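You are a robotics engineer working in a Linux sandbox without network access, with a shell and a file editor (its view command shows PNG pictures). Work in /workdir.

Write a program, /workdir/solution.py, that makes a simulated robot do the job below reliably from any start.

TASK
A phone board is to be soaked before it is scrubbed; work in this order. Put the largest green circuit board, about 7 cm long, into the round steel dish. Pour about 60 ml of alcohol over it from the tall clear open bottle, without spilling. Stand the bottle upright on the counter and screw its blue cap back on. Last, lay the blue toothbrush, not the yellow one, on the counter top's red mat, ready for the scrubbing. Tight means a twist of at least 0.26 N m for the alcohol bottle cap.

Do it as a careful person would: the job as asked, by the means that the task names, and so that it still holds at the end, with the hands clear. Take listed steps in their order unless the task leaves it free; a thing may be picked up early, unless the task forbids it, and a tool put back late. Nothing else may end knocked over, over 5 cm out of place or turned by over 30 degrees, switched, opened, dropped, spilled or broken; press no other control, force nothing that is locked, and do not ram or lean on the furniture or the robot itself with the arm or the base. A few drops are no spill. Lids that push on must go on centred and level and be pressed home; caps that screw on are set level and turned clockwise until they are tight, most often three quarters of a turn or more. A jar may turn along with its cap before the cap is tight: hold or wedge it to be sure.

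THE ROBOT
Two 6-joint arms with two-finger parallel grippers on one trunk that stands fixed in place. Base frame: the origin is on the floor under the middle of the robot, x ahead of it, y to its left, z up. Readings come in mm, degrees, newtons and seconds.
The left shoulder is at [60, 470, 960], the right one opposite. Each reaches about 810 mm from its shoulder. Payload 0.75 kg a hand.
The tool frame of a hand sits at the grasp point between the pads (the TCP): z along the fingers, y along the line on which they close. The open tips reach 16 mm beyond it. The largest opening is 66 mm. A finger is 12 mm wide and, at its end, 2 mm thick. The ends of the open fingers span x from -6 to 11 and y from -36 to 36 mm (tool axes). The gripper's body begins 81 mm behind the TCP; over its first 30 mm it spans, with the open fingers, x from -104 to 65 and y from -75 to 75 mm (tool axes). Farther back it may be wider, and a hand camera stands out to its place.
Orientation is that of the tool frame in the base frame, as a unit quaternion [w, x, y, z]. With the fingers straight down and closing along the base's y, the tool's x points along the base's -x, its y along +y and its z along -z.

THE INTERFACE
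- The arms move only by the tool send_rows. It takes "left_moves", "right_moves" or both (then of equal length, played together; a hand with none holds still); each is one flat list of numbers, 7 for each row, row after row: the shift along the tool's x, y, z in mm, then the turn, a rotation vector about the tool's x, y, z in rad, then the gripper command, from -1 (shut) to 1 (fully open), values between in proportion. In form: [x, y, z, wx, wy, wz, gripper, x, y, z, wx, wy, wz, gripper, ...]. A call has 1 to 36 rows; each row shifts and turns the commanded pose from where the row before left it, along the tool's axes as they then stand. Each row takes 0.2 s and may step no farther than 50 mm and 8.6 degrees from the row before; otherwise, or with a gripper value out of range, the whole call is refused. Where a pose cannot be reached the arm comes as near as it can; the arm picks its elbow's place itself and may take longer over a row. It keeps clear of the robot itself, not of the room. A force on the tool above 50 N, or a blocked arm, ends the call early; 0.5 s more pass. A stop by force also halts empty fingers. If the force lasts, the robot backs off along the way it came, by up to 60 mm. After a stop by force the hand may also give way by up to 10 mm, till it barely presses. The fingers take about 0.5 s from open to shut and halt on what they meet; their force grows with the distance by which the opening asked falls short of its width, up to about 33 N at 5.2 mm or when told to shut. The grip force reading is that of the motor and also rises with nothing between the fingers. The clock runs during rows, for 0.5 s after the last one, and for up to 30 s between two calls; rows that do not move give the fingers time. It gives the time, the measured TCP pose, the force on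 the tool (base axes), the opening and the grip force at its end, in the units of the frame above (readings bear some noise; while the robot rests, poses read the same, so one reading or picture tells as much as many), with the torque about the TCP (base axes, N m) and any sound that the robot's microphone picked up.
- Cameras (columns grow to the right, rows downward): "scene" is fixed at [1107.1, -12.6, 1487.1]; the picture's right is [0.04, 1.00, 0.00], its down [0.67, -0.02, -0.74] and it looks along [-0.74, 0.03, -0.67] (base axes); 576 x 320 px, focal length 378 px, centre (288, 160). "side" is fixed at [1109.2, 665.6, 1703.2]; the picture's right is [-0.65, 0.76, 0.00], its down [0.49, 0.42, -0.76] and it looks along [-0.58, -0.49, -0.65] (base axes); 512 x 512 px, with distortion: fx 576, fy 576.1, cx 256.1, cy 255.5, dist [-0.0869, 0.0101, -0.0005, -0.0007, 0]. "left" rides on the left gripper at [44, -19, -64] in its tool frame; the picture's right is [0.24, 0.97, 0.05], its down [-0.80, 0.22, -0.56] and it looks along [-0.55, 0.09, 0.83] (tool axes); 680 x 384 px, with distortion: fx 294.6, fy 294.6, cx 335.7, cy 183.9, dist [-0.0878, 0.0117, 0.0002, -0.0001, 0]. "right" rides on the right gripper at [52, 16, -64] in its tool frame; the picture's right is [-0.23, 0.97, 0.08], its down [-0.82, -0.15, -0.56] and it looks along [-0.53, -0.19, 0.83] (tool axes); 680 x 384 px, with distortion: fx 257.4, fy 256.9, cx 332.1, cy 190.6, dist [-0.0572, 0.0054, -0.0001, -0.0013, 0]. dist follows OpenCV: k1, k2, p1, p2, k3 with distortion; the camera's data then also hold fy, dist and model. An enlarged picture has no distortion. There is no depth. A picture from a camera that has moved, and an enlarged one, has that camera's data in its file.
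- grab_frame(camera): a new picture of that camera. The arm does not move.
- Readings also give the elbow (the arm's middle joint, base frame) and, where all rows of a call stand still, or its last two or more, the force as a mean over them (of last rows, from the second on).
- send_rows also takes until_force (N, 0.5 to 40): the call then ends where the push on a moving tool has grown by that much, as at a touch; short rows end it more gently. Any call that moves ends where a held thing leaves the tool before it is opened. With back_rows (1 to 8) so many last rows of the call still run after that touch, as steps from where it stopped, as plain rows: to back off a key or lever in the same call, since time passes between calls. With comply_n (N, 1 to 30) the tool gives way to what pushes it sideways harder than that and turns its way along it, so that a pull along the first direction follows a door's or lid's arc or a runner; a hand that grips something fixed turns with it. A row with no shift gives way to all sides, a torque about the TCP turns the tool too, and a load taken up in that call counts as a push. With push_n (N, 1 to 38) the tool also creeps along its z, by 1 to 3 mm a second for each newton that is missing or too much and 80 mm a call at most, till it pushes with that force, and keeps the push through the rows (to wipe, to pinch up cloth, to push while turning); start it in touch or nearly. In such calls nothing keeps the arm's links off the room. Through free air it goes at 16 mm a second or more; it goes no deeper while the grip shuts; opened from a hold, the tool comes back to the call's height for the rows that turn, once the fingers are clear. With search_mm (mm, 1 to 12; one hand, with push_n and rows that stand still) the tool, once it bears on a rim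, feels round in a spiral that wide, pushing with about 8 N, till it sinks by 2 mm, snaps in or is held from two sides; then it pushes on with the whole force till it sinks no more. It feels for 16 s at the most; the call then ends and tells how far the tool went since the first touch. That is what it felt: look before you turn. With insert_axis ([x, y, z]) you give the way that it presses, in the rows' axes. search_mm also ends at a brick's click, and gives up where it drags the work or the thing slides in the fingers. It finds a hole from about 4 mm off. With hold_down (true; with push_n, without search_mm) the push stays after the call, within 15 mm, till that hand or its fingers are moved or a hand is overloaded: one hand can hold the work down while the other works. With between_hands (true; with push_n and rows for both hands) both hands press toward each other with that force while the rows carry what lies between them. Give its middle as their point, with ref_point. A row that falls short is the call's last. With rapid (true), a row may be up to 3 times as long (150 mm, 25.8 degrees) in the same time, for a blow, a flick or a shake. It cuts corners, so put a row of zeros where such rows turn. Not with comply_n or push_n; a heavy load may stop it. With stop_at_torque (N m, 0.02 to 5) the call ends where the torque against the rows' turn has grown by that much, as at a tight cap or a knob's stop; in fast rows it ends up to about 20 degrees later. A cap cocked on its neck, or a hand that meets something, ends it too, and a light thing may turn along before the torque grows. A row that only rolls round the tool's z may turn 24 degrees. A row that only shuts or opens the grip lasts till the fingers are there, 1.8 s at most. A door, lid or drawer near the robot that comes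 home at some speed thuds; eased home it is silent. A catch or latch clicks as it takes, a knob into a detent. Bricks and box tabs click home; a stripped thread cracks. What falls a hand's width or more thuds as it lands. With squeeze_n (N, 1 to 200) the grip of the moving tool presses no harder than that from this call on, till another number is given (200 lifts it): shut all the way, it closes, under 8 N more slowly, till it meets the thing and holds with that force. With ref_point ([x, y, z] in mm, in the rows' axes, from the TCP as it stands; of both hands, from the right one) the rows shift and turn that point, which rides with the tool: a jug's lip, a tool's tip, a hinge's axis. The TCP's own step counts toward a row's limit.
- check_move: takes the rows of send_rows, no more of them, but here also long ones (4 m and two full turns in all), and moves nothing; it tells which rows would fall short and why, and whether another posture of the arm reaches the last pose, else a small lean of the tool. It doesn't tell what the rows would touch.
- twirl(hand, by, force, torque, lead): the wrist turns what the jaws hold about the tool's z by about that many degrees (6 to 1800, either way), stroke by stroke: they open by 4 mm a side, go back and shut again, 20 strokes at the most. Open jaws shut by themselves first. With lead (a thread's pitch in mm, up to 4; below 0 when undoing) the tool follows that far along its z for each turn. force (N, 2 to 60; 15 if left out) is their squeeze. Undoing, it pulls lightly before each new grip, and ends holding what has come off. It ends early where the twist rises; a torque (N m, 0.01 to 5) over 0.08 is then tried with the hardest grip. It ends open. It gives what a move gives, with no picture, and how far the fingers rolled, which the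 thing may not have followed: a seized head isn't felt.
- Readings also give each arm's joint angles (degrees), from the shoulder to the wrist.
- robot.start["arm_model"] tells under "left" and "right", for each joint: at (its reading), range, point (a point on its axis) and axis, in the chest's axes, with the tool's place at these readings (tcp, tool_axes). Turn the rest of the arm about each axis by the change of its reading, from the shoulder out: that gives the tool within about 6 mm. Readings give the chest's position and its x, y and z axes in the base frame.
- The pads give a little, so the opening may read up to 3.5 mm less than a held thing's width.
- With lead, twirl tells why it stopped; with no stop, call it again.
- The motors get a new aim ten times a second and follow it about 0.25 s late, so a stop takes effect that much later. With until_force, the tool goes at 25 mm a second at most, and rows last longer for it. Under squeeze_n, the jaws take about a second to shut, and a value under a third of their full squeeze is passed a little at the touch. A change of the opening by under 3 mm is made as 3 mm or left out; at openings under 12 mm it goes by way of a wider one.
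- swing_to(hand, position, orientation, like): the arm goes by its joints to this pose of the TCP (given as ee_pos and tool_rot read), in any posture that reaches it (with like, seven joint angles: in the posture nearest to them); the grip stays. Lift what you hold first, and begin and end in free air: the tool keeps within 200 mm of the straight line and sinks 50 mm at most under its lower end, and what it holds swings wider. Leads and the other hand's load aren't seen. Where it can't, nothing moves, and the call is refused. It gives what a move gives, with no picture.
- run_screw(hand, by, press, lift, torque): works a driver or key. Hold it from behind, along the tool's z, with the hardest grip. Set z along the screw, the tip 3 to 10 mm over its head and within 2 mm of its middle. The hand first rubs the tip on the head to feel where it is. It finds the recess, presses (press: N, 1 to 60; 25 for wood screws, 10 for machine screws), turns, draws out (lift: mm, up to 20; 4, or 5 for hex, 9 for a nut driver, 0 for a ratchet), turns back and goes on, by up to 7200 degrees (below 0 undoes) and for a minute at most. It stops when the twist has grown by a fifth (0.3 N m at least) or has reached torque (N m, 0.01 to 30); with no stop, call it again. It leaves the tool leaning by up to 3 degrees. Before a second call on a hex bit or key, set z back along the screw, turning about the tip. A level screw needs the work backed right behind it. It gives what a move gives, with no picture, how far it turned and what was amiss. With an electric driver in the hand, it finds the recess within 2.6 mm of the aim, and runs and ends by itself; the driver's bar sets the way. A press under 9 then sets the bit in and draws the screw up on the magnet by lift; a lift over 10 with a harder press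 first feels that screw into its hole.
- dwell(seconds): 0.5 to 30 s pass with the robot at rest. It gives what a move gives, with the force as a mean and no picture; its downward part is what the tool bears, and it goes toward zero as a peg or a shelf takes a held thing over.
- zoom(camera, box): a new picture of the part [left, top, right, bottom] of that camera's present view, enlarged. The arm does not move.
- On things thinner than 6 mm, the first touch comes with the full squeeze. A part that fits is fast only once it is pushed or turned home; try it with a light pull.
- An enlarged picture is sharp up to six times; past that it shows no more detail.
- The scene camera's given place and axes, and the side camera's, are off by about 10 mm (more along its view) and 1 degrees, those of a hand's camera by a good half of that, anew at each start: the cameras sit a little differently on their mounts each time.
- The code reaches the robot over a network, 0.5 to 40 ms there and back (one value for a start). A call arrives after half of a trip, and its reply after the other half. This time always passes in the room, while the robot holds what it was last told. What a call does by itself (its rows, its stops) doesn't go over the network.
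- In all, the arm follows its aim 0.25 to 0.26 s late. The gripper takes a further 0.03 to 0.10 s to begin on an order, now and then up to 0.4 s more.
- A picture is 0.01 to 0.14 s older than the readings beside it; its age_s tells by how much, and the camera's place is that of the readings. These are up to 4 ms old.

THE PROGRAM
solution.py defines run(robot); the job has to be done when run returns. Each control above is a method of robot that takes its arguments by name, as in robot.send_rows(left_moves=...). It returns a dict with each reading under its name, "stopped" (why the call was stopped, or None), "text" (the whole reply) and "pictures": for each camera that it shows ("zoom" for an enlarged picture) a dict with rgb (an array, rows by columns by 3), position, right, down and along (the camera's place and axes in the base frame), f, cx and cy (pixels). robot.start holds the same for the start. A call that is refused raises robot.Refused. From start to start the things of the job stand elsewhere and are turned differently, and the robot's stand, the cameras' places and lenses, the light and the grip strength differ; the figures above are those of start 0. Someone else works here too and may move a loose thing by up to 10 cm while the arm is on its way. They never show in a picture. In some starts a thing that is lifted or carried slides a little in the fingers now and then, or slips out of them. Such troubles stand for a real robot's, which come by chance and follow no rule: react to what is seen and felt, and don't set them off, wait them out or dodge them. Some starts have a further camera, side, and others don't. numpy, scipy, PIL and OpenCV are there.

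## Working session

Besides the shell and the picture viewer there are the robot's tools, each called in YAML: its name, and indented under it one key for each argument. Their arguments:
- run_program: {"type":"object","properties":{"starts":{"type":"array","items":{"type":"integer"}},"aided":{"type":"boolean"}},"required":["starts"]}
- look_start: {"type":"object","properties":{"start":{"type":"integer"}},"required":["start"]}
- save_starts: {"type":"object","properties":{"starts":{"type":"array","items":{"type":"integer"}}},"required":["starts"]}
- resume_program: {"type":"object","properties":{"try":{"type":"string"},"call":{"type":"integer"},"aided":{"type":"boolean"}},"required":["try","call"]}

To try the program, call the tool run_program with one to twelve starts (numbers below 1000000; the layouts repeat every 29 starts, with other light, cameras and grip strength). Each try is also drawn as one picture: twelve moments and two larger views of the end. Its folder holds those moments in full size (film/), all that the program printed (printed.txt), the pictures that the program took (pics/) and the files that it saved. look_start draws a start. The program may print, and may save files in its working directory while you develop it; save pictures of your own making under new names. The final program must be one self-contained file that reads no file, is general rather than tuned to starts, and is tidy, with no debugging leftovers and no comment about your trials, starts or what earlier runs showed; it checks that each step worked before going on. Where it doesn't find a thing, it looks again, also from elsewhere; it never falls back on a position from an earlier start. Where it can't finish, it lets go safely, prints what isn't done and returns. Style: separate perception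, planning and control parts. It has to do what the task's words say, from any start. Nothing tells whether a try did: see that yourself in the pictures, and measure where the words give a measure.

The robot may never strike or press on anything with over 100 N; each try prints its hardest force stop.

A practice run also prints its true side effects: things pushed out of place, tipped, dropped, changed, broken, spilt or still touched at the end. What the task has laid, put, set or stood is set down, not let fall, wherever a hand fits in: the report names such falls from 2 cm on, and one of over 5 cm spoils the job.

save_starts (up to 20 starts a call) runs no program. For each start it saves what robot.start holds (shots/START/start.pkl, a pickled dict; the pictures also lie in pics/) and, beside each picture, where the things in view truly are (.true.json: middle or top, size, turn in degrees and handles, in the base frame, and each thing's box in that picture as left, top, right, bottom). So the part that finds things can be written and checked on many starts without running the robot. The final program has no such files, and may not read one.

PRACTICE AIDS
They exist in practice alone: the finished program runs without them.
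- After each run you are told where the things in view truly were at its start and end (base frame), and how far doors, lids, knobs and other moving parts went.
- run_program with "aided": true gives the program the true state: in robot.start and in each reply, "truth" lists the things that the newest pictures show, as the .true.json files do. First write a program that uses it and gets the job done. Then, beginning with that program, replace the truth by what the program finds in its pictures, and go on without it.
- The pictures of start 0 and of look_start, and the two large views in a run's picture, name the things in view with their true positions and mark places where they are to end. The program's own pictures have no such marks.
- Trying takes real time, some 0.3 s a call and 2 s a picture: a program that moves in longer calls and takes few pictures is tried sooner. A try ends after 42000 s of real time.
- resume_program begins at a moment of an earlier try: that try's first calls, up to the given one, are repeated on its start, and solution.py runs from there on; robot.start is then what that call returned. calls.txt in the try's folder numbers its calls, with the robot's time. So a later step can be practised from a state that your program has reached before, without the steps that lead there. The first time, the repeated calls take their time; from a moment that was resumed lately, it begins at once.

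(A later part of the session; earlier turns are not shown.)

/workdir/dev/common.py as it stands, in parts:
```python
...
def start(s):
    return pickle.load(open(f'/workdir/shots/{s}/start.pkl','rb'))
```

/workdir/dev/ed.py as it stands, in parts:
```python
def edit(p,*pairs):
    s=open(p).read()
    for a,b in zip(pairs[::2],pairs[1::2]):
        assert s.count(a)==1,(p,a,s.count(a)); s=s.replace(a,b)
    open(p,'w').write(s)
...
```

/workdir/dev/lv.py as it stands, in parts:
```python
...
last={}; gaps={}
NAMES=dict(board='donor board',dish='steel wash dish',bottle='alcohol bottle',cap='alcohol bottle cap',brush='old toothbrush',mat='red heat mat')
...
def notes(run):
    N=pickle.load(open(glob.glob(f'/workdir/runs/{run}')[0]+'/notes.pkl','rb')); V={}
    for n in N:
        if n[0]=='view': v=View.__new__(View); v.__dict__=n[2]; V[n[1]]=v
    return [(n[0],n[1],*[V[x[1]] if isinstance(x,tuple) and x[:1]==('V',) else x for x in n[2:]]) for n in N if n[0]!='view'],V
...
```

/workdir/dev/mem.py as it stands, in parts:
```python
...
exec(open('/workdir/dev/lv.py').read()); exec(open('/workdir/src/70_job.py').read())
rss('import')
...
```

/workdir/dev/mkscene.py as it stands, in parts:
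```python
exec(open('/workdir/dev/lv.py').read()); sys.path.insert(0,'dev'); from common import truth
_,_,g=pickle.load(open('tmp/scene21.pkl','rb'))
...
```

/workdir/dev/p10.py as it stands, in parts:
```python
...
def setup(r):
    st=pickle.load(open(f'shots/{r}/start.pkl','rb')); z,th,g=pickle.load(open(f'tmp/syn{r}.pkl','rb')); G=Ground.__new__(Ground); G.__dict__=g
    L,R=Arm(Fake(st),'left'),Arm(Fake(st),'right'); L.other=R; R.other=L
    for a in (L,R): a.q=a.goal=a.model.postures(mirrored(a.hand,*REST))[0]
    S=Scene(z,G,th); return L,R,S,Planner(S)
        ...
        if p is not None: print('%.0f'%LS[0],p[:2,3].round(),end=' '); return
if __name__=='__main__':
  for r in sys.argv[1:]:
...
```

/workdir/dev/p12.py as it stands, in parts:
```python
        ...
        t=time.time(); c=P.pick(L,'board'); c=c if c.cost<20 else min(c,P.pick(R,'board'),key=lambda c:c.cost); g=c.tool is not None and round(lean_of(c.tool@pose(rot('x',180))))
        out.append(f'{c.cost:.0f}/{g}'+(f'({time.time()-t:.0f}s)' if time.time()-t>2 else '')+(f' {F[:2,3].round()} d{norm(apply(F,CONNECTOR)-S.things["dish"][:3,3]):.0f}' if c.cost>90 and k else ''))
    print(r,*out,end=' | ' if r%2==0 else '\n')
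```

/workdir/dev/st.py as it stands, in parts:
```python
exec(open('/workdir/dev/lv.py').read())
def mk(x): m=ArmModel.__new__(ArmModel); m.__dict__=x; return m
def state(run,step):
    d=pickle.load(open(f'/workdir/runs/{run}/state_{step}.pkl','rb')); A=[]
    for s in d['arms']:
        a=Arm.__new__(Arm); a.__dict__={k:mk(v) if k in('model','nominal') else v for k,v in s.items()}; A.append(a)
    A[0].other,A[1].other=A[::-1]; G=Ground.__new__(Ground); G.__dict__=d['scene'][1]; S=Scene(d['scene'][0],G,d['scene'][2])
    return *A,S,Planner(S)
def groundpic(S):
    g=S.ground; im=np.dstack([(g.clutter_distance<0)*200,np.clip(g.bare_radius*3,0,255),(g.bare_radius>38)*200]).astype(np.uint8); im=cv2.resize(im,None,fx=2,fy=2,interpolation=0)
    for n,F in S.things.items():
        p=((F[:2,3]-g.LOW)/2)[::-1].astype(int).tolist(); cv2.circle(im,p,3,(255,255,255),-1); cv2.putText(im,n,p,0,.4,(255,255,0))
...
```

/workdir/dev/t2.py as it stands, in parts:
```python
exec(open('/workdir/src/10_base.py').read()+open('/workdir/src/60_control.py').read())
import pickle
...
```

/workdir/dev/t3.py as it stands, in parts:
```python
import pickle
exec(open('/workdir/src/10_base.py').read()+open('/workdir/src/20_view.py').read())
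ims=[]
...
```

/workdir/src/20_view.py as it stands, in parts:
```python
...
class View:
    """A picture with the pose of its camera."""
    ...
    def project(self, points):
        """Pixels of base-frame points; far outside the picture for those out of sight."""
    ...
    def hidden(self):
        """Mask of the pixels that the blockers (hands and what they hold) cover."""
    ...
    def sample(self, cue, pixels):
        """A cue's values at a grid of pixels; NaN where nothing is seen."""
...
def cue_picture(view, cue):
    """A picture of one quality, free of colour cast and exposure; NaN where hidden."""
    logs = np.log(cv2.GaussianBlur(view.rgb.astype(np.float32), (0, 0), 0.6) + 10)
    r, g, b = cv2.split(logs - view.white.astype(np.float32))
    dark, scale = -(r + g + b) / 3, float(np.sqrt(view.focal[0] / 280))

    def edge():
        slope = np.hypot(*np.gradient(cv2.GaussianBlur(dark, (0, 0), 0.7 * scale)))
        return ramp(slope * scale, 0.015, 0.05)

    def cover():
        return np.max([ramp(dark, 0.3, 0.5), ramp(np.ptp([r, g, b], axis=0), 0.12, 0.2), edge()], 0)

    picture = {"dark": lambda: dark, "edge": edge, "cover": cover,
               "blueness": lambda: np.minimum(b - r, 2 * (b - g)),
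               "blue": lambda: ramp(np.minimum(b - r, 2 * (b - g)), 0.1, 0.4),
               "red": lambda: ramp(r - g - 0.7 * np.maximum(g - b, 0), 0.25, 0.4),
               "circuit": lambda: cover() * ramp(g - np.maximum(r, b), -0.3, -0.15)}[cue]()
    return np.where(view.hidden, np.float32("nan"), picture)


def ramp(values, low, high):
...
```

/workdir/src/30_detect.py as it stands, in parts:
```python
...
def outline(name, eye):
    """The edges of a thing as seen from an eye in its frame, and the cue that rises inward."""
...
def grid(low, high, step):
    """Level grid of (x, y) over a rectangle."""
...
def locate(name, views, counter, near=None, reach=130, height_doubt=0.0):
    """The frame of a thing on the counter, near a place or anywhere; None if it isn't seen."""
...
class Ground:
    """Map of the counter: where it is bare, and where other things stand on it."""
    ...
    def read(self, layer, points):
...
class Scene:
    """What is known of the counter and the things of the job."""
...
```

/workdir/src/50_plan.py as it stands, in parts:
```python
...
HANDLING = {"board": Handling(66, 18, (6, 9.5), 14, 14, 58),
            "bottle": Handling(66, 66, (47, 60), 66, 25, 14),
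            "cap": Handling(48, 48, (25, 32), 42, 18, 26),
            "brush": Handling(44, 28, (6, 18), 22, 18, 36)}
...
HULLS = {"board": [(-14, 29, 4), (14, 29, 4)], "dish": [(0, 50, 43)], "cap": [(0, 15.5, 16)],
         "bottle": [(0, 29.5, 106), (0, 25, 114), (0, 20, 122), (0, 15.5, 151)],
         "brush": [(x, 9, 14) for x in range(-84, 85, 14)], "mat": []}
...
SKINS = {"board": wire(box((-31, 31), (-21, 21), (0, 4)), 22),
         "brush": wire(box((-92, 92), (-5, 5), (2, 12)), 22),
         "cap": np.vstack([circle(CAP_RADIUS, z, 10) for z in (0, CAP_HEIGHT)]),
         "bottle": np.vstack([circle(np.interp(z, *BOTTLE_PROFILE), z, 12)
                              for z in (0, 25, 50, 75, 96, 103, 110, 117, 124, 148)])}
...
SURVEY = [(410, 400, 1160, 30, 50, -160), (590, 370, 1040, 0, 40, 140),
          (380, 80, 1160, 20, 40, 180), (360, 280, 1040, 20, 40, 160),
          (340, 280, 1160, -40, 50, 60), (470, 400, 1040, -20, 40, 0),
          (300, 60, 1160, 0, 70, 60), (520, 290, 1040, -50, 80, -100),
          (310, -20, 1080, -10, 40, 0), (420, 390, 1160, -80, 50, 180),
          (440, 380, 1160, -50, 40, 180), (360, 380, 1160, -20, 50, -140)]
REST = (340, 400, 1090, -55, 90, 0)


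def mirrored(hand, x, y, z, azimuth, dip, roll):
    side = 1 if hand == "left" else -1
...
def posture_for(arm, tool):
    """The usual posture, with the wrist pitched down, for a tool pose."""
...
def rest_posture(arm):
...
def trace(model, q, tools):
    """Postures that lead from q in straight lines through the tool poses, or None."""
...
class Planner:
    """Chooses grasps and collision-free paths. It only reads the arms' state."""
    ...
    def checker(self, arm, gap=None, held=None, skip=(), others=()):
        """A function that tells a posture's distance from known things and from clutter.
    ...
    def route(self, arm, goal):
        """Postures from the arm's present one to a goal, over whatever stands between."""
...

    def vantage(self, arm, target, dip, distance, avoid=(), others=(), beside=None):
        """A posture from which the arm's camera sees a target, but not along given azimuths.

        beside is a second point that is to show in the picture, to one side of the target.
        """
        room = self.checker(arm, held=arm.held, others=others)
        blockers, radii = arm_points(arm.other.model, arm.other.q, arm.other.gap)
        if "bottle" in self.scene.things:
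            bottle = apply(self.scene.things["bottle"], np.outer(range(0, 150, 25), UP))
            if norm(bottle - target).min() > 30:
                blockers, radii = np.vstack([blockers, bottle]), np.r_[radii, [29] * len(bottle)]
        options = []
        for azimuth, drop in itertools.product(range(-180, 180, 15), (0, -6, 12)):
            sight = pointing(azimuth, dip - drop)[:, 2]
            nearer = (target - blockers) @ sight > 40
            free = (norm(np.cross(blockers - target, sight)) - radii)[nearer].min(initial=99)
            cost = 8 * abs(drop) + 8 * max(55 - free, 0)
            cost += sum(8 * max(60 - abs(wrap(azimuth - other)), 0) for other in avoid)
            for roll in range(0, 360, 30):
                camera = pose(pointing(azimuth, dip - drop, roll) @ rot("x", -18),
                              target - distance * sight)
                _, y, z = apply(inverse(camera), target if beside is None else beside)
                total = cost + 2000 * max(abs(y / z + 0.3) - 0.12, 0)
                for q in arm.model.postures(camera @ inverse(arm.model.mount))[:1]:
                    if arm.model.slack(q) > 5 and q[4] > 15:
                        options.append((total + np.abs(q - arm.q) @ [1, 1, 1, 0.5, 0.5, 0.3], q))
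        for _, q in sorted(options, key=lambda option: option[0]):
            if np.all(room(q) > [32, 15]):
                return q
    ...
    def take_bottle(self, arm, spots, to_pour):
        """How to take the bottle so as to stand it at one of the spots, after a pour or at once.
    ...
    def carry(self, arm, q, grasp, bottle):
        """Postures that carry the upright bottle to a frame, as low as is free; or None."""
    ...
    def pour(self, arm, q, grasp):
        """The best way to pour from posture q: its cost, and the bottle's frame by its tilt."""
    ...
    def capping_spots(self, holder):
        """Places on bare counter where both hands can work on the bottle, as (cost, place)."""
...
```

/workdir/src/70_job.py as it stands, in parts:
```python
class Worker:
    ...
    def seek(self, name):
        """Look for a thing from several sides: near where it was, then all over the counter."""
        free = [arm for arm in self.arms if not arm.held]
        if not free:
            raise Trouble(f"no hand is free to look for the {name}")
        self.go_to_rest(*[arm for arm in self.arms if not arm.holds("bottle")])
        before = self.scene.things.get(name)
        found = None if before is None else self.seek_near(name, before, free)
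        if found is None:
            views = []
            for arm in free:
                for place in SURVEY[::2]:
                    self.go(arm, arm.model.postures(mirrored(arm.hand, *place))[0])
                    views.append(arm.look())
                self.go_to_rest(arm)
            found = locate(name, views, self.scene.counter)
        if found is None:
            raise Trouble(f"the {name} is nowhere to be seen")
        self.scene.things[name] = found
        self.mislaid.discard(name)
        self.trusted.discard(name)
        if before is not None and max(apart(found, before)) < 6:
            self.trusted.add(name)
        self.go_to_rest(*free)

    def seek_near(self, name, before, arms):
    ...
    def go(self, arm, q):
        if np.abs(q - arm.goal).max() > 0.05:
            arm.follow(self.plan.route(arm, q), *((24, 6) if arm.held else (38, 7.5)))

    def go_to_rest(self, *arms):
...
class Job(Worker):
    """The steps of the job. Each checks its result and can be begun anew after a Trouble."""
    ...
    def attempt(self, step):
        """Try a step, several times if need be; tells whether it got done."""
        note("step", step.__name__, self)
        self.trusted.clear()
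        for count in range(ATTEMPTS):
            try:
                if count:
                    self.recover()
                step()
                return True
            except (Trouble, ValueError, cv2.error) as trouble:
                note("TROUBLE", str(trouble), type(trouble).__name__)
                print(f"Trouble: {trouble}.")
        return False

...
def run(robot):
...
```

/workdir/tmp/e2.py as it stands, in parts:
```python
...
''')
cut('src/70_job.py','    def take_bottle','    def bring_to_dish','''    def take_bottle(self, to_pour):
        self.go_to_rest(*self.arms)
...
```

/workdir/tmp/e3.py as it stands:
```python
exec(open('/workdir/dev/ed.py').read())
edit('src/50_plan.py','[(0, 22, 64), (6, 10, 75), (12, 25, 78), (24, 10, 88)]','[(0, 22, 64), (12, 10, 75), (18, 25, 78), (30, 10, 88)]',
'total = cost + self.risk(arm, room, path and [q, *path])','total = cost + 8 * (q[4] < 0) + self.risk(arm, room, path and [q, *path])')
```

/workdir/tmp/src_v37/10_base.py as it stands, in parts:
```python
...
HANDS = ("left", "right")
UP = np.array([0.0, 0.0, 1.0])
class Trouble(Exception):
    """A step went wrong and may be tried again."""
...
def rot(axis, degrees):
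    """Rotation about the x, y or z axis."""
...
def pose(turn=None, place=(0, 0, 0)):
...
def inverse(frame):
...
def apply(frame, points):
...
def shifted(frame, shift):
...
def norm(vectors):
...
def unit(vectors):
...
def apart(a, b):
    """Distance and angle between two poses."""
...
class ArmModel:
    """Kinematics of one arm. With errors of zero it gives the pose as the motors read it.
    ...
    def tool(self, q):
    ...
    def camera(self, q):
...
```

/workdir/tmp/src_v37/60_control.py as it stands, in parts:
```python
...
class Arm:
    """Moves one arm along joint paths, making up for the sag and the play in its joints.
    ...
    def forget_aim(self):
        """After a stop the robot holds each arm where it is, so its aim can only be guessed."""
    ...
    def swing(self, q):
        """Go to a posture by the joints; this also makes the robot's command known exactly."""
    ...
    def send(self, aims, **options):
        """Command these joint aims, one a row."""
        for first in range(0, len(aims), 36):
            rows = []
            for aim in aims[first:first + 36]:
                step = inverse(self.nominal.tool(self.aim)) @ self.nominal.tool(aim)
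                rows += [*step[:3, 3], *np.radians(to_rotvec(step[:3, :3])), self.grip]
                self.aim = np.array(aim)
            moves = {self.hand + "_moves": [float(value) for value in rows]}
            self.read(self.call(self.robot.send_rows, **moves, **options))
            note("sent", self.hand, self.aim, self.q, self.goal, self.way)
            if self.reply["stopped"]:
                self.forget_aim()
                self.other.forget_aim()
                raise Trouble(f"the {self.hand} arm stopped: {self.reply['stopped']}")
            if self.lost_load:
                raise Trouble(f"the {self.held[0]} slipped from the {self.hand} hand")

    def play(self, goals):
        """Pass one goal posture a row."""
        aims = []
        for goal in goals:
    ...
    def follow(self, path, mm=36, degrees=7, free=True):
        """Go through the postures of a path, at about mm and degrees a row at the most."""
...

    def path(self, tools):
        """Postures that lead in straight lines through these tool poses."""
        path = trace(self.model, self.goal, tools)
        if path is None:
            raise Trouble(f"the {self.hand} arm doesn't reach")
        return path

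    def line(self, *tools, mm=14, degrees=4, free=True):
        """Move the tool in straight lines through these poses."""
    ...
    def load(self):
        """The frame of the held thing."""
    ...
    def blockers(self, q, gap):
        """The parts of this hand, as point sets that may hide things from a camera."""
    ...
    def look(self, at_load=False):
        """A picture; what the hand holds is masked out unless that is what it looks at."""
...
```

```bash
cd /workdir && export OMP_NUM_THREADS=1; cat > tmp/q.py <<'E'
exec(open('dev/lv.py').read())
np.set_printoptions(precision=0)
st,log=pickle.load(open('runs/038_start131/log.pkl','rb'))
print([l[:150] for l in log[130][2]['text'].split('\n') if not l.startswith(('truth','left'))], list(log[130][2].keys()))
for d in sorted(glob.glob('runs/03[578]_start*')):
    N=pickle.load(open(d+'/notes.pkl','rb')); st,log=pickle.load(open(d+'/log.pkl','rb')); M={h:ArmModel(st,h) for h in HANDS}; last={}; E=[]; X=[]
    for n in N:
        if n[0]=='sent':
            E.append(apart(M[n[2]].tool(n[3]),M[n[2]].tool(n[4]))+(np.abs(n[3]-n[4]).max(),))
            if n[2] in last and last[n[2]]*n[3][4]<0: X.append((n[1],round(E[-1][2])))
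            last[n[2]]=n[3][4]
    print(d[5:],np.max(E,0),X,end=' | ')
E
python tmp/q.py
```

```text
['t: 264.0', 'right_ee_pos: [584.7, -304.7, 1051.6]', 'right_tool_rot: [0.542, -0.377, 0.746, -0.084]', 'right_ft_force: [7.1, 0.8, -2.8]', 'right_wrist_torque: [0.13, -0.11, 0.35]', 'right_finger_gap: 65.7', 'right_finger_force: 0.1', 'right_joint angles: [17.3, 6.3, 0.0, 107.3, -73.1, -0.7, 37.2]', 'right_elbow: [148.1, -442.8, 1252.0]', "right hand out of reach, approached as far as the arm can: row 12 (row 12: the arm can't take that pose from this posture; short by 19.0 mm and 5.0 de", "right joints allow a turn about the tool's z of: [210.0, -310.0]", 'chest position: [-0.2, -0.1, 959.9]', 'chest axes: [[1.0, 0.0, 0.0], [0.0, 1.0, 0.0], [0.0, 0.0, 1.0]]'] ['stopped', 'text', 't', 'left_ee_pos', 'left_tool_rot', 'left_ft_force', 'left_wrist_torque', 'left_finger_gap', 'left_finger_force', 'left_joint angles', 'left_elbow', 'right_ee_pos', 'right_tool_rot', 'right_ft_force', 'right_wrist_torque', 'right_finger_gap', 'right_finger_force', 'right_joint angles', 'right_elbow', 'right hand out of reach, approached as far as the arm can', "right joints allow a turn about the tool's z of", 'chest position', 'chest axes', 'truth', 'pictures', 'wall']
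035_start0 [188.  23.  50.] [] | 035_start1 [46.  5.  3.] [] | 035_start13 [49.  5.  4.] [(138, 1), (202, 2)] | 035_start8 [46.  4.  4.] [(111, 0), (170, 1), (222, 1), (274, 2)] | 037_start118 [96.  7. 18.] [] | 037_start119 [43.  4.  3.] [] | 037_start120 [41.  5.  3.] [] | 037_start121 [44.  4.  4.] [] | 037_start122 [41.  4.  4.] [] | 037_start123 [35.  4.  3.] [(81, 1), (136, 2)] | 037_start125 [31.  4.  3.] [] | 037_start127 [39.  4.  4.] [(83, 0), (166, 2)] | 037_start128 [42.  4.  4.] [] | 037_start131 [387. 176. 114.] [] | 038_start120 [40.  5.  3.] [] | 038_start125 [34.  4.  3.] [] | 038_start130 [40.  4.  3.] [] | 038_start131 [289. 147. 213.] [(80, 1), (131, 93)] | 038_start132 [44.  4.  4.] [] | 038_start133 [48.  4.  4.] [] | 038_start134 [41.  4.  3.] [] | 038_start135 [193.  58.  69.] [] | 038_start136 [49.  4.  4.] [] | 038_start137 [40.  5.  4.] [] | 
```

```bash
cd /workdir && export OMP_NUM_THREADS=1; cat > tmp/q.py <<'E'
import pickle,glob,collections
C=collections.Counter()
for d in sorted(glob.glob('runs/03[578]_start*')):
    st,log=pickle.load(open(d+'/log.pkl','rb')); c=0
    for i,(n,k,r) in enumerate(log):
        if isinstance(r,str): print(d[5:],i+1,'REFUSED',r[:200]); continue
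        for key in r:
            C[key]+=1
            if 'reach' in key and (c:=c+1)<3: print(d[5:],i+1,r.get('right_joint angles' if 'right' in key else 'left_joint angles'),r[key][:420])
            if 'sound' in key.lower() or 'heard' in key.lower(): print(d[5:],i+1,key,r[key])
print({k:v for k,v in C.items() if v<2000})
E
python tmp/q.py
```

```text
037_start118 249 [54.0, 35.6, 0.0, 61.4, -0.6, 82.9, 116.1] row 1 (row 1: the arm can't take that pose from this posture; short by 0.0 mm and 3.0 degrees)
037_start131 436 heard thud, thud
037_start131 481 [68.8, 24.5, 0.0, 41.3, -25.0, 100.4, 8.9] row 3 (row 3: the arm would meet the other arm; short by 5.0 mm and 3.0 degrees)
037_start131 483 [62.5, 38.6, 0.0, 14.0, -25.9, 115.2, 11.1] row 3 (row 3: the arm is stretched; short by 19.0 mm and 5.0 degrees)
038_start131 131 [17.3, 6.3, 0.0, 107.3, -73.1, -0.7, 37.2] row 12 (row 12: the arm can't take that pose from this posture; short by 19.0 mm and 5.0 degrees)
038_start131 133 [17.2, 6.3, 0.0, 107.4, -72.9, -0.4, 36.9] row 1 (row 1: the arm can't take that pose from this posture; short by 12.0 mm and 4.0 degrees)
{"left joints allow a turn about the tool's z of": 1473, 'taken': 1546, '1.90 times; it has an f, cx and cy of its own': 1, '1.87 times; it has an f, cx and cy of its own': 1, 'stopped in row 30 (right hand)': 12, 'stopped in row 7 (right hand)': 1, '3.58 times; it has an f, cx and cy of its own': 1, '3.54 times; it has an f, cx and cy of its own': 1, '3.17 times; it has an f, cx and cy of its own': 1, '3.09 times; it has an f, cx and cy of its own': 1, '3.27 times; it has an f, cx and cy of its own': 1, '3.23 times; it has an f, cx and cy of its own': 2, 'stopped in row 9 (left hand)': 1, 'stopped in row 6 (left hand)': 1, '3.93 times; it has an f, cx and cy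 of its own': 1, '3.84 times; it has an f, cx and cy of its own': 1, '3.81 times; it has an f, cx and cy of its own': 2, 'right hand out of reach, approached as far as the arm can': 5, '3.36 times; it has an f, cx and cy of its own': 2, '3.30 times; it has an f, cx and cy of its own': 1, 'stopped in row 29 (right hand)': 6, '2.43 times; it has an f, cx and cy of its own': 2, '2.38 times; it has an f, cx and cy of its own': 6, '2.37 times; it has an f, cx and cy of its own': 3, '2.36 times; it has an f, cx and cy of its own': 1, '2.40 times; it has an f, cx and cy of its own': 2, '2.09 times; it has an f, cx and cy of its own': 1, '2.08 times; it has an f, cx and cy of its own': 2, '2.11 times; it has an f, cx and cy of its own': 2, '1.94 times; it has an f, cx and cy of its own': 1, '3.48 times; it has an f, cx and cy of its own': 1, '3.74 times; it has an f, cx and cy of its own': 3, '3.44 times; it has an f, cx and cy of its own': 1, '2.07 times; it has an f, cx and cy of its own': 1, '3.78 times; it has an f, cx and cy of its own': 3, '2.84 times; it has an f, cx and cy of its own': 1, '2.12 times; it has an f, cx and cy of its own': 1, '3.08 times; it has an f, cx and cy of its own': 1, '2.88 times; it has an f, cx and cy of its own': 1, '3.80 times; it has an f, cx and cy of its own': 2, '2.18 times; it has an f, cx and cy of its own': 2, '2.16 times; it has an f, cx and cy of its own': 1, '2.26 times; it has an f, cx and cy of its own': 1, '2.89 times; it has an f, cx and cy of its own': 1, '3.04 times; it has an f, cx and cy of its own': 1, '2.96 times; it has an f, cx and cy of its own': 1, '2.97 times; it has an f, cx and cy of its own': 1, 'stopped in row 31 (right hand)': 2, '2.39 times; it has an f, cx and cy of its own': 2, '2.41 times; it has an f, cx and cy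 of its own': 2, 'heard': 1, 'left hand out of reach, approached as far as the arm can': 2, 'the right forearm leant on something, up to 10 N': 2, 'stopped in row 4 (left hand)': 1, '2.79 times; it has an f, cx and cy of its own': 1, '2.72 times; it has an f, cx and cy of its own': 2, '3.29 times; it has an f, cx and cy of its own': 1, '3.26 times; it has an f, cx and cy of its own': 2, '2.27 times; it has an f, cx and cy of its own': 1, '2.28 times; it has an f, cx and cy of its own': 2, '3.02 times; it has an f, cx and cy of its own': 1, '3.01 times; it has an f, cx and cy of its own': 2, 'stopped in row 5 (left hand)': 1, '1.91 times; it has an f, cx and cy of its own': 2, '1.89 times; it has an f, cx and cy of its own': 1, '2.57 times; it has an f, cx and cy of its own': 1, '2.70 times; it has an f, cx and cy of its own': 1, '3.42 times; it has an f, cx and cy of its own': 1, '2.06 times; it has an f, cx and cy of its own': 1, '2.04 times; it has an f, cx and cy of its own': 1, '2.03 times; it has an f, cx and cy of its own': 1}
```

```bash
cd /workdir && export OMP_NUM_THREADS=1; cat > dev/odd.py <<'E'
# odd replies in runs
import pickle,glob,sys
for d in sorted(glob.glob(f'runs/{sys.argv[1]}_start*')):
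    st,log=pickle.load(open(d+'/log.pkl','rb')); c=0
    for i,(n,k,r) in enumerate(log):
        if isinstance(r,str): print(d[5:],i+1,'REFUSED',r[:200]); continue
        for key in r:
            if key.startswith(('left_','right_','chest','stopped')) or key in('text','t','truth','pictures','wall','taken') or 'times; it' in key or 'allow a turn' in key: continue
            if (c:=c+1)<4: print(d[5:],i+1,n,key[:70],str(r[key])[:130])
E
python dev/odd.py '03[578]' | grep leant; grep -E "^2(4[6-9]|5[0-2]) " runs/037_start118/notes.txt | cut -c1-130; grep -E "^4(2[5-9]|3[0-9]|7[5-9]|8[0-3]) " runs/037_start131/notes.txt | cut -c1-130
```

```text
037_start131 481 send_rows the right forearm leant on something, up to 10 N 
246 466.2 roll 1 116.00 [364.2 -42.4 931.5] 28.00 0.29 None
247 467.1 roll 1 116.20 [363.7 -42.6 931.5] 28.00 0.51 None
248 468.2 roll 1 116.50 [363.7 -42.4 931.8] 28.00 0.70 None
248 468.2 turned True 280.40 
248 468.2 true [-1. -1. 70.] 1 1
252 472.8 share blue 1.00 V252
429 794.8 creep 0 [ 1.1 -0.   0.7] 0.28
430 796.4 touch 0 [1.1 0.3 1.5] 7.30
431 797.7 touch 2 [1.5 0.6 1.4] 12.20
436 806.6 stand 59.36 8
438 812.2 confirm bottle inf 0.97 [-0.1  1.5 -0.3] 0.00 V438
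```

```bash
cd /workdir && export OMP_NUM_THREADS=1; cat > tmp/q.py <<'E'
exec(open('dev/lv.py').read())
np.set_printoptions(precision=0)
N=pickle.load(open('runs/037_start131/notes.pkl','rb')); st,log=pickle.load(open('runs/037_start131/log.pkl','rb'))
for n in N:
    if n[0]=='sent' and (430<=n[1]<=437 or 474<=n[1]<=485):
        name,k,r=log[n[1]-1]; rows=len(k.get('left_moves') or k.get('right_moves'))//7
        print(n[1],n[2],rows,'aim',n[3],'q',n[4],r['left_ee_pos'],r['right_ee_pos'],r['right_finger_gap'])
E
python tmp/q.py; tail -12 runs/037_start131/notes.txt | cut -c1-120
```

```text
430 right 5 aim [40. 35. 89. -2. 52. 28.] q [41. 36. 89. -3. 53. 28.] [347.8, 394.4, 1089.6] [429.9, -164.0, 799.0] 28.1
431 right 4 aim [40. 35. 90. -2. 52. 28.] q [41. 36. 89. -3. 52. 28.] [347.8, 394.4, 1089.6] [430.3, -163.7, 798.9] 28.1
432 right 2 aim [41. 34. 89. -3. 52. 28.] q [41. 36. 89. -3. 52. 28.] [347.8, 394.4, 1089.6] [430.6, -163.7, 799.1] 28.1
433 right 3 aim [41. 34. 89. -3. 52. 28.] q [41. 36. 89. -3. 52. 29.] [347.8, 394.4, 1089.6] [431.1, -163.8, 799.2] 42.2
434 right 8 aim [41. 28. 87. -3. 59. 29.] q [41. 31. 87. -3. 58. 29.] [347.7, 394.4, 1089.6] [431.2, -164.9, 845.2] 42.2
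435 right 13 aim [ 15. -15.  98.  -3.  93. -38.] q [ 15. -13.  98.  -3.  92. -37.] [347.7, 394.4, 1089.6] [350.8, -403.0, 1089.1] 42.2
436 right 3 aim [ 15. -15.  98.  -3.  93. -38.] q [ 15. -13.  98.  -4.  92. -37.] [347.7, 394.4, 1089.6] [350.7, -403.1, 1089.1] 66.0
437 right 18 aim [   3.   20.  149.  107.   62. -166.] q [   3.   20.  149.  107.   61. -167.] [347.7, 394.4, 1089.6] [334.9, -286.8, 843.6] 66.0
475 left 12 aim [  68.   27.   44.  -51.   98. -108.] q [  68.   28.   45.  -50.   98. -108.] [384.3, 72.1, 1161.3] [320.2, -88.7, 1019.8] 65.7
477 left 15 aim [ 30. -28. 106.   7.  59. -73.] q [ 31. -27. 106.   7.  59. -73.] [346.9, 275.3, 1165.3] [320.2, -88.7, 1019.8] 65.7
479 left 10 aim [ 67.  25.  35. -19. 107.  -4.] q [ 67.  26.  35. -19. 108.  -4.] [306.0, 50.7, 1162.4] [320.2, -88.7, 1019.8] 65.7
481 left 12 aim [ 78.  21.  67. -48.  70.  72.] q [ 69.  25.  41. -25. 100.   9.] [315.6, 40.9, 1154.0] [324.3, -91.5, 1019.9] 65.7
483 left 25 aim [ -6. -16. 100.  44.  65. 115.] q [ 62.  39.  14. -26. 115.  11.] [362.6, 60.1, 1158.5] [320.4, -88.5, 1020.1] 65.7
485 left 29 aim [ 14. -13.  98.   0.  92. -44.] q [  54.   13.   70.  -47.   40. -158.] [477.4, 44.9, 1200.6] [320.3, -88.4, 1020.1] 65.7
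445 820.5 stand 63.30 8
447 823.6 fingers bottle 0.94 [-0.9 -0.4  0. ] [ 0.2 -1.3 -0.5] V447
451 830.0 creep 0 [-0.2  0.2  0.5] 0.24
452 831.5 touch 0 [-0.2  1.3  0.7] 9.90
453 832.8 touch 2 [0.3 1.6 0.5] 11.60
457 838.2 confirm bottle inf 0.98 [-0.1  1.   0.3] 0.00 V457
461 847.5 confirm cap -0.35 0.00 [-6. -8.  0.] 0.00 V461
461 847.5 TROUBLE the cap isn't where it was Trouble
470 865.0 locate cap 2 0.21 0.21 [ 276.3 -182.1  779.1] 0.00
472 870.1 locate cap 3 0.15 0.12 [ 415.  -279.   779.1] 0.00
472 870.1 confirm cap -0.35 0.00 [14. 12.  0.] 0.00 V472
495 908.8 TROUBLE the right arm has no free way Trouble
```

```bash
cd /workdir && export OMP_NUM_THREADS=1; grep -h "locate mat" runs/038_start*/notes.txt | awk '{printf "%s ",$6}'; echo; cat > tmp/q.py <<'E'
exec(open('dev/st.py').read())
def col(V,P):
    out=[]
    for v in V:
        px=v.project(P)[None].astype(np.float32); ok=np.isfinite(v.sample('dark',px))[0]
        if ok.sum()>10: out.append(np.median(np.log(cv2.remap(v.rgb,px,None,1)[0][ok]+10.),0)-v.white)
    c=np.array(out); return np.median(c[:,0]-c[:,1]),np.median(c[:,1]-c[:,2])
for d in sorted(glob.glob('runs/025_start*')+glob.glob('runs/03[578]_start*')):
    try: N,V=notes(d[5:]); L,R,S,P=state(d[5:],'put_board_in_dish')
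    except Exception: continue
    V=list(V.values())[:24]
    print(d[14:],'%.2f %.2f'%col(V,apply(S.things['mat'],np.insert(grid([-80,-20],[80,20],8).reshape(-1,2),2,2,1))),end=' | ')
E
python tmp/q.py
```

```text
0.88 0.72 0.77 0.89 0.90 0.82 0.86 0.69 0.90 0.83 
10 1.00 -0.16 | 11 0.74 0.08 | 12 0.89 0.32 | 13 0.73 0.38 | 25 0.80 0.52 | 6 0.83 0.50 | 7 0.69 0.41 | 8 0.83 0.01 | 9 0.79 0.30 | 0 0.81 0.11 | 1 0.88 0.10 | 13 0.72 0.37 | 8 0.83 0.01 | 118 0.93 -0.01 | 119 0.98 0.03 | 120 0.73 0.01 | 121 0.77 0.13 | 122 0.86 0.05 | 123 0.86 0.08 | 125 0.73 0.04 | 127 0.67 0.26 | 128 0.70 0.35 | 131 0.65 0.34 | 120 0.74 0.01 | 125 0.73 0.04 | 130 0.91 -0.03 | 131 0.65 0.33 | 132 0.75 0.15 | 133 0.76 0.25 | 134 0.78 0.20 | 135 0.78 0.58 | 136 0.76 0.12 | 137 0.90 0.14 | 
```

```bash
cd /workdir && export OMP_NUM_THREADS=1; cat > tmp/e.py <<'E'
exec(open('dev/ed.py').read())
edit('src/20_view.py','ramp(r - g - 0.7 * np.maximum(g - b, 0), 0.25, 0.4)','ramp(r - g - 0.3 * np.maximum(g - b, 0), 0.27, 0.42)')
edit('src/60_control.py',
'''                raise Trouble(f"the {self.hand} arm stopped: {self.reply['stopped']}")
''','''                raise Trouble(f"the {self.hand} arm stopped: {self.reply['stopped']}")
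            if np.abs(self.q - self.aim).max() > 9:
                self.forget_aim()
                raise Trouble(f"the {self.hand} arm didn't follow its path")
            if "out of reach" in self.reply["text"]:
                self.forget_aim()
''',
'''    def path(self, tools):''','''    def travel(self, path, mm, degrees):
        """Follow a path through free air. Rows can't lead through a straight wrist; a swing can."""
        ahead = [self.goal]
        for q in path:
            last = ahead[-1]
            if last[4] * q[4] < 0:
                shares = np.clip((abs(last[4]) + np.array([-14, 14])) / abs(q - last)[4], 0, 1)
                near, far = last + np.outer(shares, q - last)
                self.follow([*ahead, near], mm, degrees)
                self.swing(far)
                ahead = []
            ahead.append(q)
        self.follow(ahead, mm, degrees)

    def path(self, tools):''')
edit('src/70_job.py','arm.follow(self.plan.route(arm, q),','arm.travel(self.plan.route(arm, q),',
'''            views = []
            for arm in free:
                for place in SURVEY[::2]:
                    self.go(arm, arm.model.postures(mirrored(arm.hand, *place))[0])
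                    views.append(arm.look())
                self.go_to_rest(arm)
''','''            views = []
            for arm in free:
                self.go_to_rest(*free)
                for q in self.plan.round_trip(arm):
                    self.go(arm, q)
                    views.append(arm.look())
''',
'''        found = None if before is None else self.seek_near(name, before, free)
''','''        found = None
        if before is not None:
            with suppress(Trouble):
                found = self.seek_near(name, before, free)
''')
edit('src/50_plan.py','''    def vantage(self, arm''','''    def round_trip(self, arm):
        """The survey's postures, as far as they are free."""
        room = self.checker(arm)
        postures = [posture_for(arm, mirrored(arm.hand, *place)) for place in SURVEY]
        return [q for q in postures if np.all(room(q) > [40, 15])]

    def vantage(self, arm''',
'''        for azimuth, drop in itertools.product(range(-180, 180, 15), (0, -6, 12)):''',
'''        for azimuth, (drop, scale) in itertools.product(range(-180, 180, 15), VANTAGE_CHOICES):''',
'cost = 8 * abs(drop) + 8 * max(55 - free, 0)','cost = 8 * abs(drop) + 400 * (scale - 1) + 8 * max(55 - free, 0)',
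'target - distance * sight)','target - scale * distance * sight)',
'''REST = (340''','''# How a camera may depart from the wanted view: degrees less steep, and times as far away.
VANTAGE_CHOICES = [(0, 1), (-6, 1), (12, 1), (0, 1.3), (12, 1.3), (18, 1.3), (12, 1.6), (18, 1.7)]
REST = (340''')
edit('src/50_plan.py','''# How a camera may depart from the wanted view: degrees less steep, and times as far away.
VANTAGE_CHOICES = [(0, 1), (-6, 1), (12, 1), (0, 1.3), (12, 1.3), (18, 1.3), (12, 1.6), (18, 1.7)]
REST = (340, 400, 1090, -55, 90, 0)
''','''REST = (340, 400, 1090, -55, 90, 0)
# How a camera may depart from the wanted view: degrees less steep, and times as far away.
VANTAGE_CHOICES = [(0, 1), (-6, 1), (12, 1), (0, 1.3), (12, 1.3), (18, 1.3), (12, 1.6), (18, 1.7)]
''')
E
python tmp/e.py; cat > tmp/q.py <<'E'
exec(open('dev/st.py').read())
import time
L,R,S,P=state('038_start125','pour_alcohol')
print(len(P.round_trip(L)),len(P.round_trip(R)))
for a in (L,R): a.q=a.goal=rest_posture(a)
sp=P.capping_spots(L)
for A in (R,L):
    c=P.take_bottle(A,sp,True); print(A.hand,c.cost)
    if c.q is None: continue
    b=S.things.pop('bottle'); g=inverse(b)@c.tool; A.q=A.goal=trace(A.model,c.q,[c.tool])[-1]; A.held=('bottle',inverse(g))
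    f=P.pour(A,A.q,g)[1]; A.q=A.goal=P.carry(A,A.q,g,f(0))[-1]; print(f(0)[:3,3],S.things['dish'][:3,3],A.tool[:3,2])
    sw=A.path([f(t)@g for t in range(0,97,8)])[::2]; t=time.time()
    try:
        T=apply(A.load,70*UP); q=P.vantage(A.other,T,52,250,[],sw,apply(S.things['dish'],42*UP)); e=A.other.model.camera(q)[:3,3]; print(q,e,norm(e-T),np.degrees(np.arcsin(unit(e-T)[2])),time.time()-t)
    except Trouble as e: print(e)
    S.things['bottle']=b; A.held=None; A.q=A.goal=rest_posture(A)
def note(t,*a):
    if t=='locate': print('%.2f'%a[2],int(norm(a[4]-S.things['mat'][:3,3])),end=' | ')
for d in ['038_start135','038_start131','025_start7','025_start25','025_start6','037_start128','037_start127','038_start125']:
    N,V=notes(d); L,R,S,P=state(d,'put_board_in_dish'); locate('mat',list(V.values())[:24],S.counter)
E
python tmp/q.py
```

```text
12 12
right inf
left 0.4831087995875265
[478.95 227.7  797.68] [503.23 137.09 783.68] [ 0.9  -0.24 -0.37]
[  57.49   31.19   59.45    0.45   40.79 -145.02] [ 427.17   34.42 1123.78] 324.9998512341027 51.99994458865289 0.15578889846801758
0.77 0 | 0.85 2 | 0.86 0 | 0.85 0 | 0.82 0 | 0.79 2 | 0.85 2 | 0.68 2 | 
```

```bash
cd /workdir && export OMP_NUM_THREADS=1; cat dev/mkscene.py | head -30; cat > dev/mc.py <<'E'
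# Monte Carlo of the job's planning with ideal perception and control
exec(open('/workdir/dev/lv.py').read())
exec(compile(open('/workdir/src/70_job.py').read(),'70_job','exec'))
import time,traceback,builtins
class Fake:
    class Refused(Exception): pass
    def __init__(s,st): s.start=st
    def dwell(s,**k): return None
_read=Arm.read
Arm.read=lambda s,r: _read(s,r) if r else None
def send(s,aims,**o):
    s.q=s.goal.copy(); s.aim=np.array(aims[-1])
    if s.grip>-1: s.gap=(s.grip+1)*33
Arm.send=send
_play=Arm.play
def play(s,goals):
    room=J.plan.checker(s,skip=list(NAMES))
    room2=J.plan.checker(s,held=s.held)
    for q in goals[::2]:
        k,c=room(q); W['known']=min(W['known'],(k,STEP[0])); W['clutter']=min(W['clutter'],(c,STEP[0]))
    W['rows']+=len(goals)
    _play(s,goals)
Arm.play=play
def swing(s,q): s.q=s.goal=s.aim=np.array(q); s.aim_known=True
Arm.swing=swing
def shut_on(s,name): s.grip=-1.; s.gap=np.mean(HANDLING[name].good_gaps)
Arm.shut_on=shut_on
def touch(s,tool,beyond=8): s.line(shifted(tool,-4*UP)); s.line(tool); return 0
Arm.touch_down=touch
def creep(s,tool,mm=1):
    if np.any(np.greater(apart(s.tool, tool), (90, 25))): raise Trouble('far')
    s.line(tool)
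Arm.creep=creep
def screw(s,t): s.q=s.goal=s.q+[0,0,0,0,0,285]; s.aim=s.q.copy(); return True
Arm.screw_home=screw
def look(s,at_load=False):
    v=View(s.robot.start['pictures'][s.hand],s.model.camera(s.q),s.hand,s.q,s.gap)
    v.blockers=s.blockers(s.q,s.gap)[:4]+s.other.blockers(s.other.q,s.other.gap)+([apply(s.load,SKINS[s.held[0]])] if s.held else [])
    return v
Arm.look=look
Arm.zoom=lambda s,p: look(s)
def seen(v,P):
    px=v.project(P).round().astype(int); ok=(px>=0).all(1)&(px<v.size).all(1); return (~v.hidden[px[ok,1],px[ok,0]]).sum()
def confirm(name,views,frame):
    if name in MOVE: return None
    v=views[-1]; n=seen(v,apply(frame,outline(name,apply(inverse(frame),v.eye))[1][:,0]))
    if n<20: LOG.append(f'[{name} {n} pts]')
    return frame
def locate(name,*a): return MOVE.pop(name) if name in MOVE else J.scene.things[name]
in_fingers=lambda n,v,f,t:f
def volume_seen(v,b):
    e=v.eye-apply(b,70*UP); W['look']=(int(norm(e)),int(np.degrees(np.arcsin(unit(e)[2])))); return J.volume or FULL
centre_on_neck=lambda v,b:b
cap_rise=lambda v,c:0
board_in_dish=cap_on_neck=lambda *a:True
mat_share=lambda *a:1
def print(*a,**k): LOG.append(' '.join(map(str,a)).replace('Trouble: ','T:'))
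def gapto(name,F,th):
    return min(norm(apply(F,[x,0,0])[:2]-apply(G,[y,0,0])[:2])-r-s for n,G in th.items() if n!=name for x,r,_ in HULLS[name] for y,s,_ in HULLS[n])
def displaced(rng,name,th,G,lo,hi,yaw):
    for _ in range(200):
        a=rng.uniform(0,7); F=pose(rot('z',rng.uniform(-yaw,yaw))@th[name][:3,:3],th[name][:3,3]+rng.uniform(lo,hi)*np.array([np.cos(a),np.sin(a),0]))
        if gapto(name,F,th)>20 and all(G.read(G.bare_radius,apply(F,[x,0,0]))[0]>r+5 for x,r,_ in HULLS[name]): return F
    return th[name]
def note(tag,*a):
    if tag=='step': STEP[0]=a[0]
    if tag=='TROUBLE' and VERB: builtins.print(traceback.format_exc()[-900:])
    if tag=='stand': W['stands']+=1
def trial(seed):
    global J,MOVE,LOG,W,FULL,STEP
    r=seed%29; rng=np.random.default_rng(seed); LOG=[]; STEP=['']; W=dict(known=(99,''),clutter=(99,''),rows=0,look=0,stands=0); FULL=rng.uniform(120,175)
    st=pickle.load(open(f'shots/{r}/start.pkl','rb')); z,th,g=pickle.load(open(f'tmp/syn{r}.pkl','rb')); G=Ground.__new__(Ground); G.__dict__=g
    names=['board','dish','bottle','cap','brush']
    if seed>=1000:
        for n in names: th[n]=displaced(rng,n,th,G,0,40,180)
    n=names[rng.integers(5)]; MOVE={n:displaced(rng,n,th,G,40,100,20)} if seed>=29 else {}
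    what=f'{n} {th[n][:2,3].round()}->{MOVE[n][:2,3].round()}' if MOVE else ''
    def survey(s):
        global J; J=s
        for a in s.arms: a.swing(rest_posture(a))
        s.scene=Scene(z,G,th); s.plan=Planner(s.scene)
    Job.survey=survey; t=time.time()
    try: run(Fake(st))
    except Exception: LOG.append(traceback.format_exc()[-500:])
    L=[l for l in dict.fromkeys(LOG) if not l.startswith(('Poured','Done')) and "isn't where" not in l]
    odd=[f'{k} {W[k][0]:.0f} {W[k][1]}' for k,m in (('known',2),('clutter',-12)) if W[k][0]<m]+[W['look']]*(W['look'] and W['look'][0]>300)
    builtins.print(seed,'OK' if 'Done.' in LOG else 'FAIL',what,f"{time.time()-t:.0f}s",W['rows'],*odd,*[l[:300 if 'File' in l else 60] for l in L],flush=True)
VERB=False
if __name__=='__main__':
    VERB='-v' in sys.argv
    for s in sys.argv[1:]:
        if s!='-v': trial(int(s))
E
(timeout 570 python dev/mc.py $(seq 29 2 129) > tmp/o1.txt 2>&1 &  timeout 570 python dev/mc.py $(seq 30 2 130) > tmp/o2.txt 2>&1; wait); cat tmp/o1.txt tmp/o2.txt | cut -c1-260
```

```text
exec(open('/workdir/dev/lv.py').read()); sys.path.insert(0,'dev'); from common import truth
_,_,g=pickle.load(open('tmp/scene21.pkl','rb'))
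def fr(o,z): return pose(rot('z',o['yaw']),[*(o.get('centre') or o['top'])[:2],z])
C0=fr(truth(21)['repair counter'],0); cells=grid(Ground.LOW,Ground.HIGH,4)
for s in range(29):
    T=truth(s); z=T['repair counter']['top'][2]; M=C0@inverse(fr(T['repair counter'],0)); p=(cells@M[:2,:2].T+M[:2,3]-Ground.LOW)/4
    pickle.dump((z,{n:fr(T[N],z) for n,N in NAMES.items()},{k:ndimage.map_coordinates(v,np.moveaxis(p,-1,0),order=1,mode='nearest') for k,v in g.items()}),open(f'tmp/syn{s}.pkl','wb'))
29 OK bottle [395. -82.]->[411.  14.] 11s 866
31 OK bottle [417. -85.]->[466. -71.] 9s 795
33 OK dish [454.   6.]->[395.  49.] 12s 803
35 OK brush [ 488. -214.]->[ 530. -214.] 16s 716
37 OK cap [ 439. -161.]->[ 395. -161.] 19s 850 (324, 52)
39 OK dish [340. 104.]->[383. 165.] 11s 863
41 OK brush [ 561. -348.]->[ 502. -299.] 18s 799
43 OK bottle [488. -63.]->[488.  -7.] 14s 881 (325, 52)
45 OK cap [387. -99.]->[ 429. -156.] 9s 836
47 OK bottle [ 482. -121.]->[ 385. -132.] 13s 768
49 OK brush [ 445. -275.]->[ 485. -265.] 13s 839
51 OK brush [ 405. -370.]->[ 387. -285.] 7s 734
53 OK cap [ 371. -206.]->[ 340. -172.] 8s 873
55 OK cap [ 379. -158.]->[382. -88.] 24s 832
57 OK brush [ 364. -445.]->[ 423. -469.] 17s 803
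59 OK cap [ 333. -186.]->[ 368. -149.] 8s 813
61 OK cap [ 358. -105.]->[ 357. -171.] 20s 770 clutter -19 screw_cap_on
63 OK brush [ 562. -422.]->[ 494. -405.] 9s 825
65 OK bottle [405.  -7.]->[321.  41.] 10s 838
67 OK bottle [514. -62.]->[446. -95.] 9s 799
69 OK cap [ 400. -231.]->[ 419. -312.] 16s 760
71 OK bottle [ 462. -105.]->[ 492. -148.] 18s 892
73 OK cap [ 421. -173.]->[ 405. -122.] 28s 988
75 OK dish [452. 136.]->[446.  40.] 8s 808
77 OK cap [ 355. -176.]->[ 347. -117.] 13s 861
79 OK brush [ 400. -235.]->[ 445. -227.] 7s 748
81 OK board [344. 252.]->[410. 259.] 9s 748
83 OK bottle [ 479. -187.]->[ 461. -245.] 8s 813
85 OK brush [ 393. -362.]->[ 452. -415.] 16s 747
87 OK board [444. 333.]->[467. 394.] 9s 735
89 OK dish [450. 104.]->[479.  37.] 7s 809
91 OK dish [454.   6.]->[406.  24.] 12s 810
93 OK cap [ 392. -169.]->[ 451. -248.] 16s 717
95 OK board [410. 356.]->[409. 421.] 19s 857 (325, 52)
97 OK board [366. 285.]->[321. 261.] 14s 757
99 OK cap [ 416. -175.]->[ 367. -229.] 15s 810
101 OK cap [ 357. -181.]->[ 398. -222.] 9s 843 (325, 52)
103 OK board [315. 348.]->[342. 435.] 8s 839
105 OK brush [ 573. -284.]->[ 582. -212.] 11s 759 known 1 stand_bottle
107 OK brush [ 445. -275.]->[ 466. -225.] 12s 867
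109 OK dish [419. 115.]->[458.  50.] 5s 769
111 OK cap [ 371. -206.]->[ 442. -138.] 7s 874
113 OK cap [ 379. -158.]->[ 359. -203.] 15s 720
115 OK dish [362. -23.]->[331. -48.] 15s 786
117 OK dish [388. 133.]->[355.  70.] 15s 781
30 OK cap [ 333. -186.]->[ 402. -134.] 8s 793
32 OK brush [ 425. -191.]->[ 478. -218.] 20s 765 clutter -19 screw_cap_on
34 OK board [453. 247.]->[444. 315.] 9s 792
36 OK bottle [405.  -7.]->[321. -46.] 10s 845
38 OK dish [441. 118.]->[508. 137.] 8s 855 (325, 40)
40 OK board [319. 292.]->[397. 317.] 15s 791
42 OK cap [ 397. -138.]->[ 452. -219.] 14s 874
44 FAIL brush [ 472. -413.]->[ 425. -398.] 74s 2193 T:the left hand can't get at the bottle. Not done: screw its cap on; lay the blue toothbrush on the m
46 FAIL dish [452. 136.]->[524. 184.] 12s 175 T:no hand can get at the bottle. Not done: pour the alcohol over it; stand the bottle on the 
48 OK bottle [477. -84.]->[ 406. -119.] 7s 773
50 OK cap [ 347. -180.]->[ 305. -215.] 6s 762
52 OK dish [398. 111.]->[434. 130.] 6s 768
54 OK dish [461.  70.]->[499.  94.] 9s 854
56 OK dish [350. -42.]->[411.  -2.] 14s 785
58 OK bottle [395. -82.]->[447. -87.] 10s 848
60 OK dish [450. 104.]->[375.  39.] 17s 818
62 OK bottle [ 373. -103.]->[ 452. -146.] 8s 763
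64 OK brush [ 488. -214.]->[ 520. -157.] 17s 710
66 OK dish [403. 128.]->[463. 161.] 10s 864 (325, 52)
68 OK bottle [502. -96.]->[465. -42.] 21s 808
70 OK dish [384.   3.]->[413. -26.] 21s 924
72 OK cap [ 357. -181.]->[353. -98.] 16s 955 (325, 52)
74 OK dish [431. 157.]->[433.  83.] 8s 801
76 OK bottle [ 482. -121.]->[427. -40.] 14s 758
78 OK board [288. 423.]->[274. 504.] 12s 873
80 OK board [360. 270.]->[433. 289.] 7s 752
82 OK cap [ 371. -206.]->[ 427. -189.] 8s 863
84 OK board [312. 278.]->[339. 232.] 17s 766
86 OK board [378. 241.]->[354. 184.] 17s 794
88 OK brush [ 435. -432.]->[ 474. -388.] 7s 825
90 OK board [277. 267.]->[335. 337.] 19s 803 clutter -19 screw_cap_on
92 OK brush [ 562. -422.]->[ 529. -395.] 8s 820
94 OK brush [ 427. -358.]->[ 447. -414.] 7s 836
96 OK brush [ 402. -349.]->[ 347. -395.] 9s 775
98 OK cap [ 400. -231.]->[ 367. -204.] 14s 763
100 OK board [291. 327.]->[301. 229.] 13s 874
102 FAIL bottle [ 489. -159.]->[ 526. -130.] 76s 2291 T:the left hand can't get at the bottle. Not done: screw its cap on; lay the blue toothbrush on the m
```

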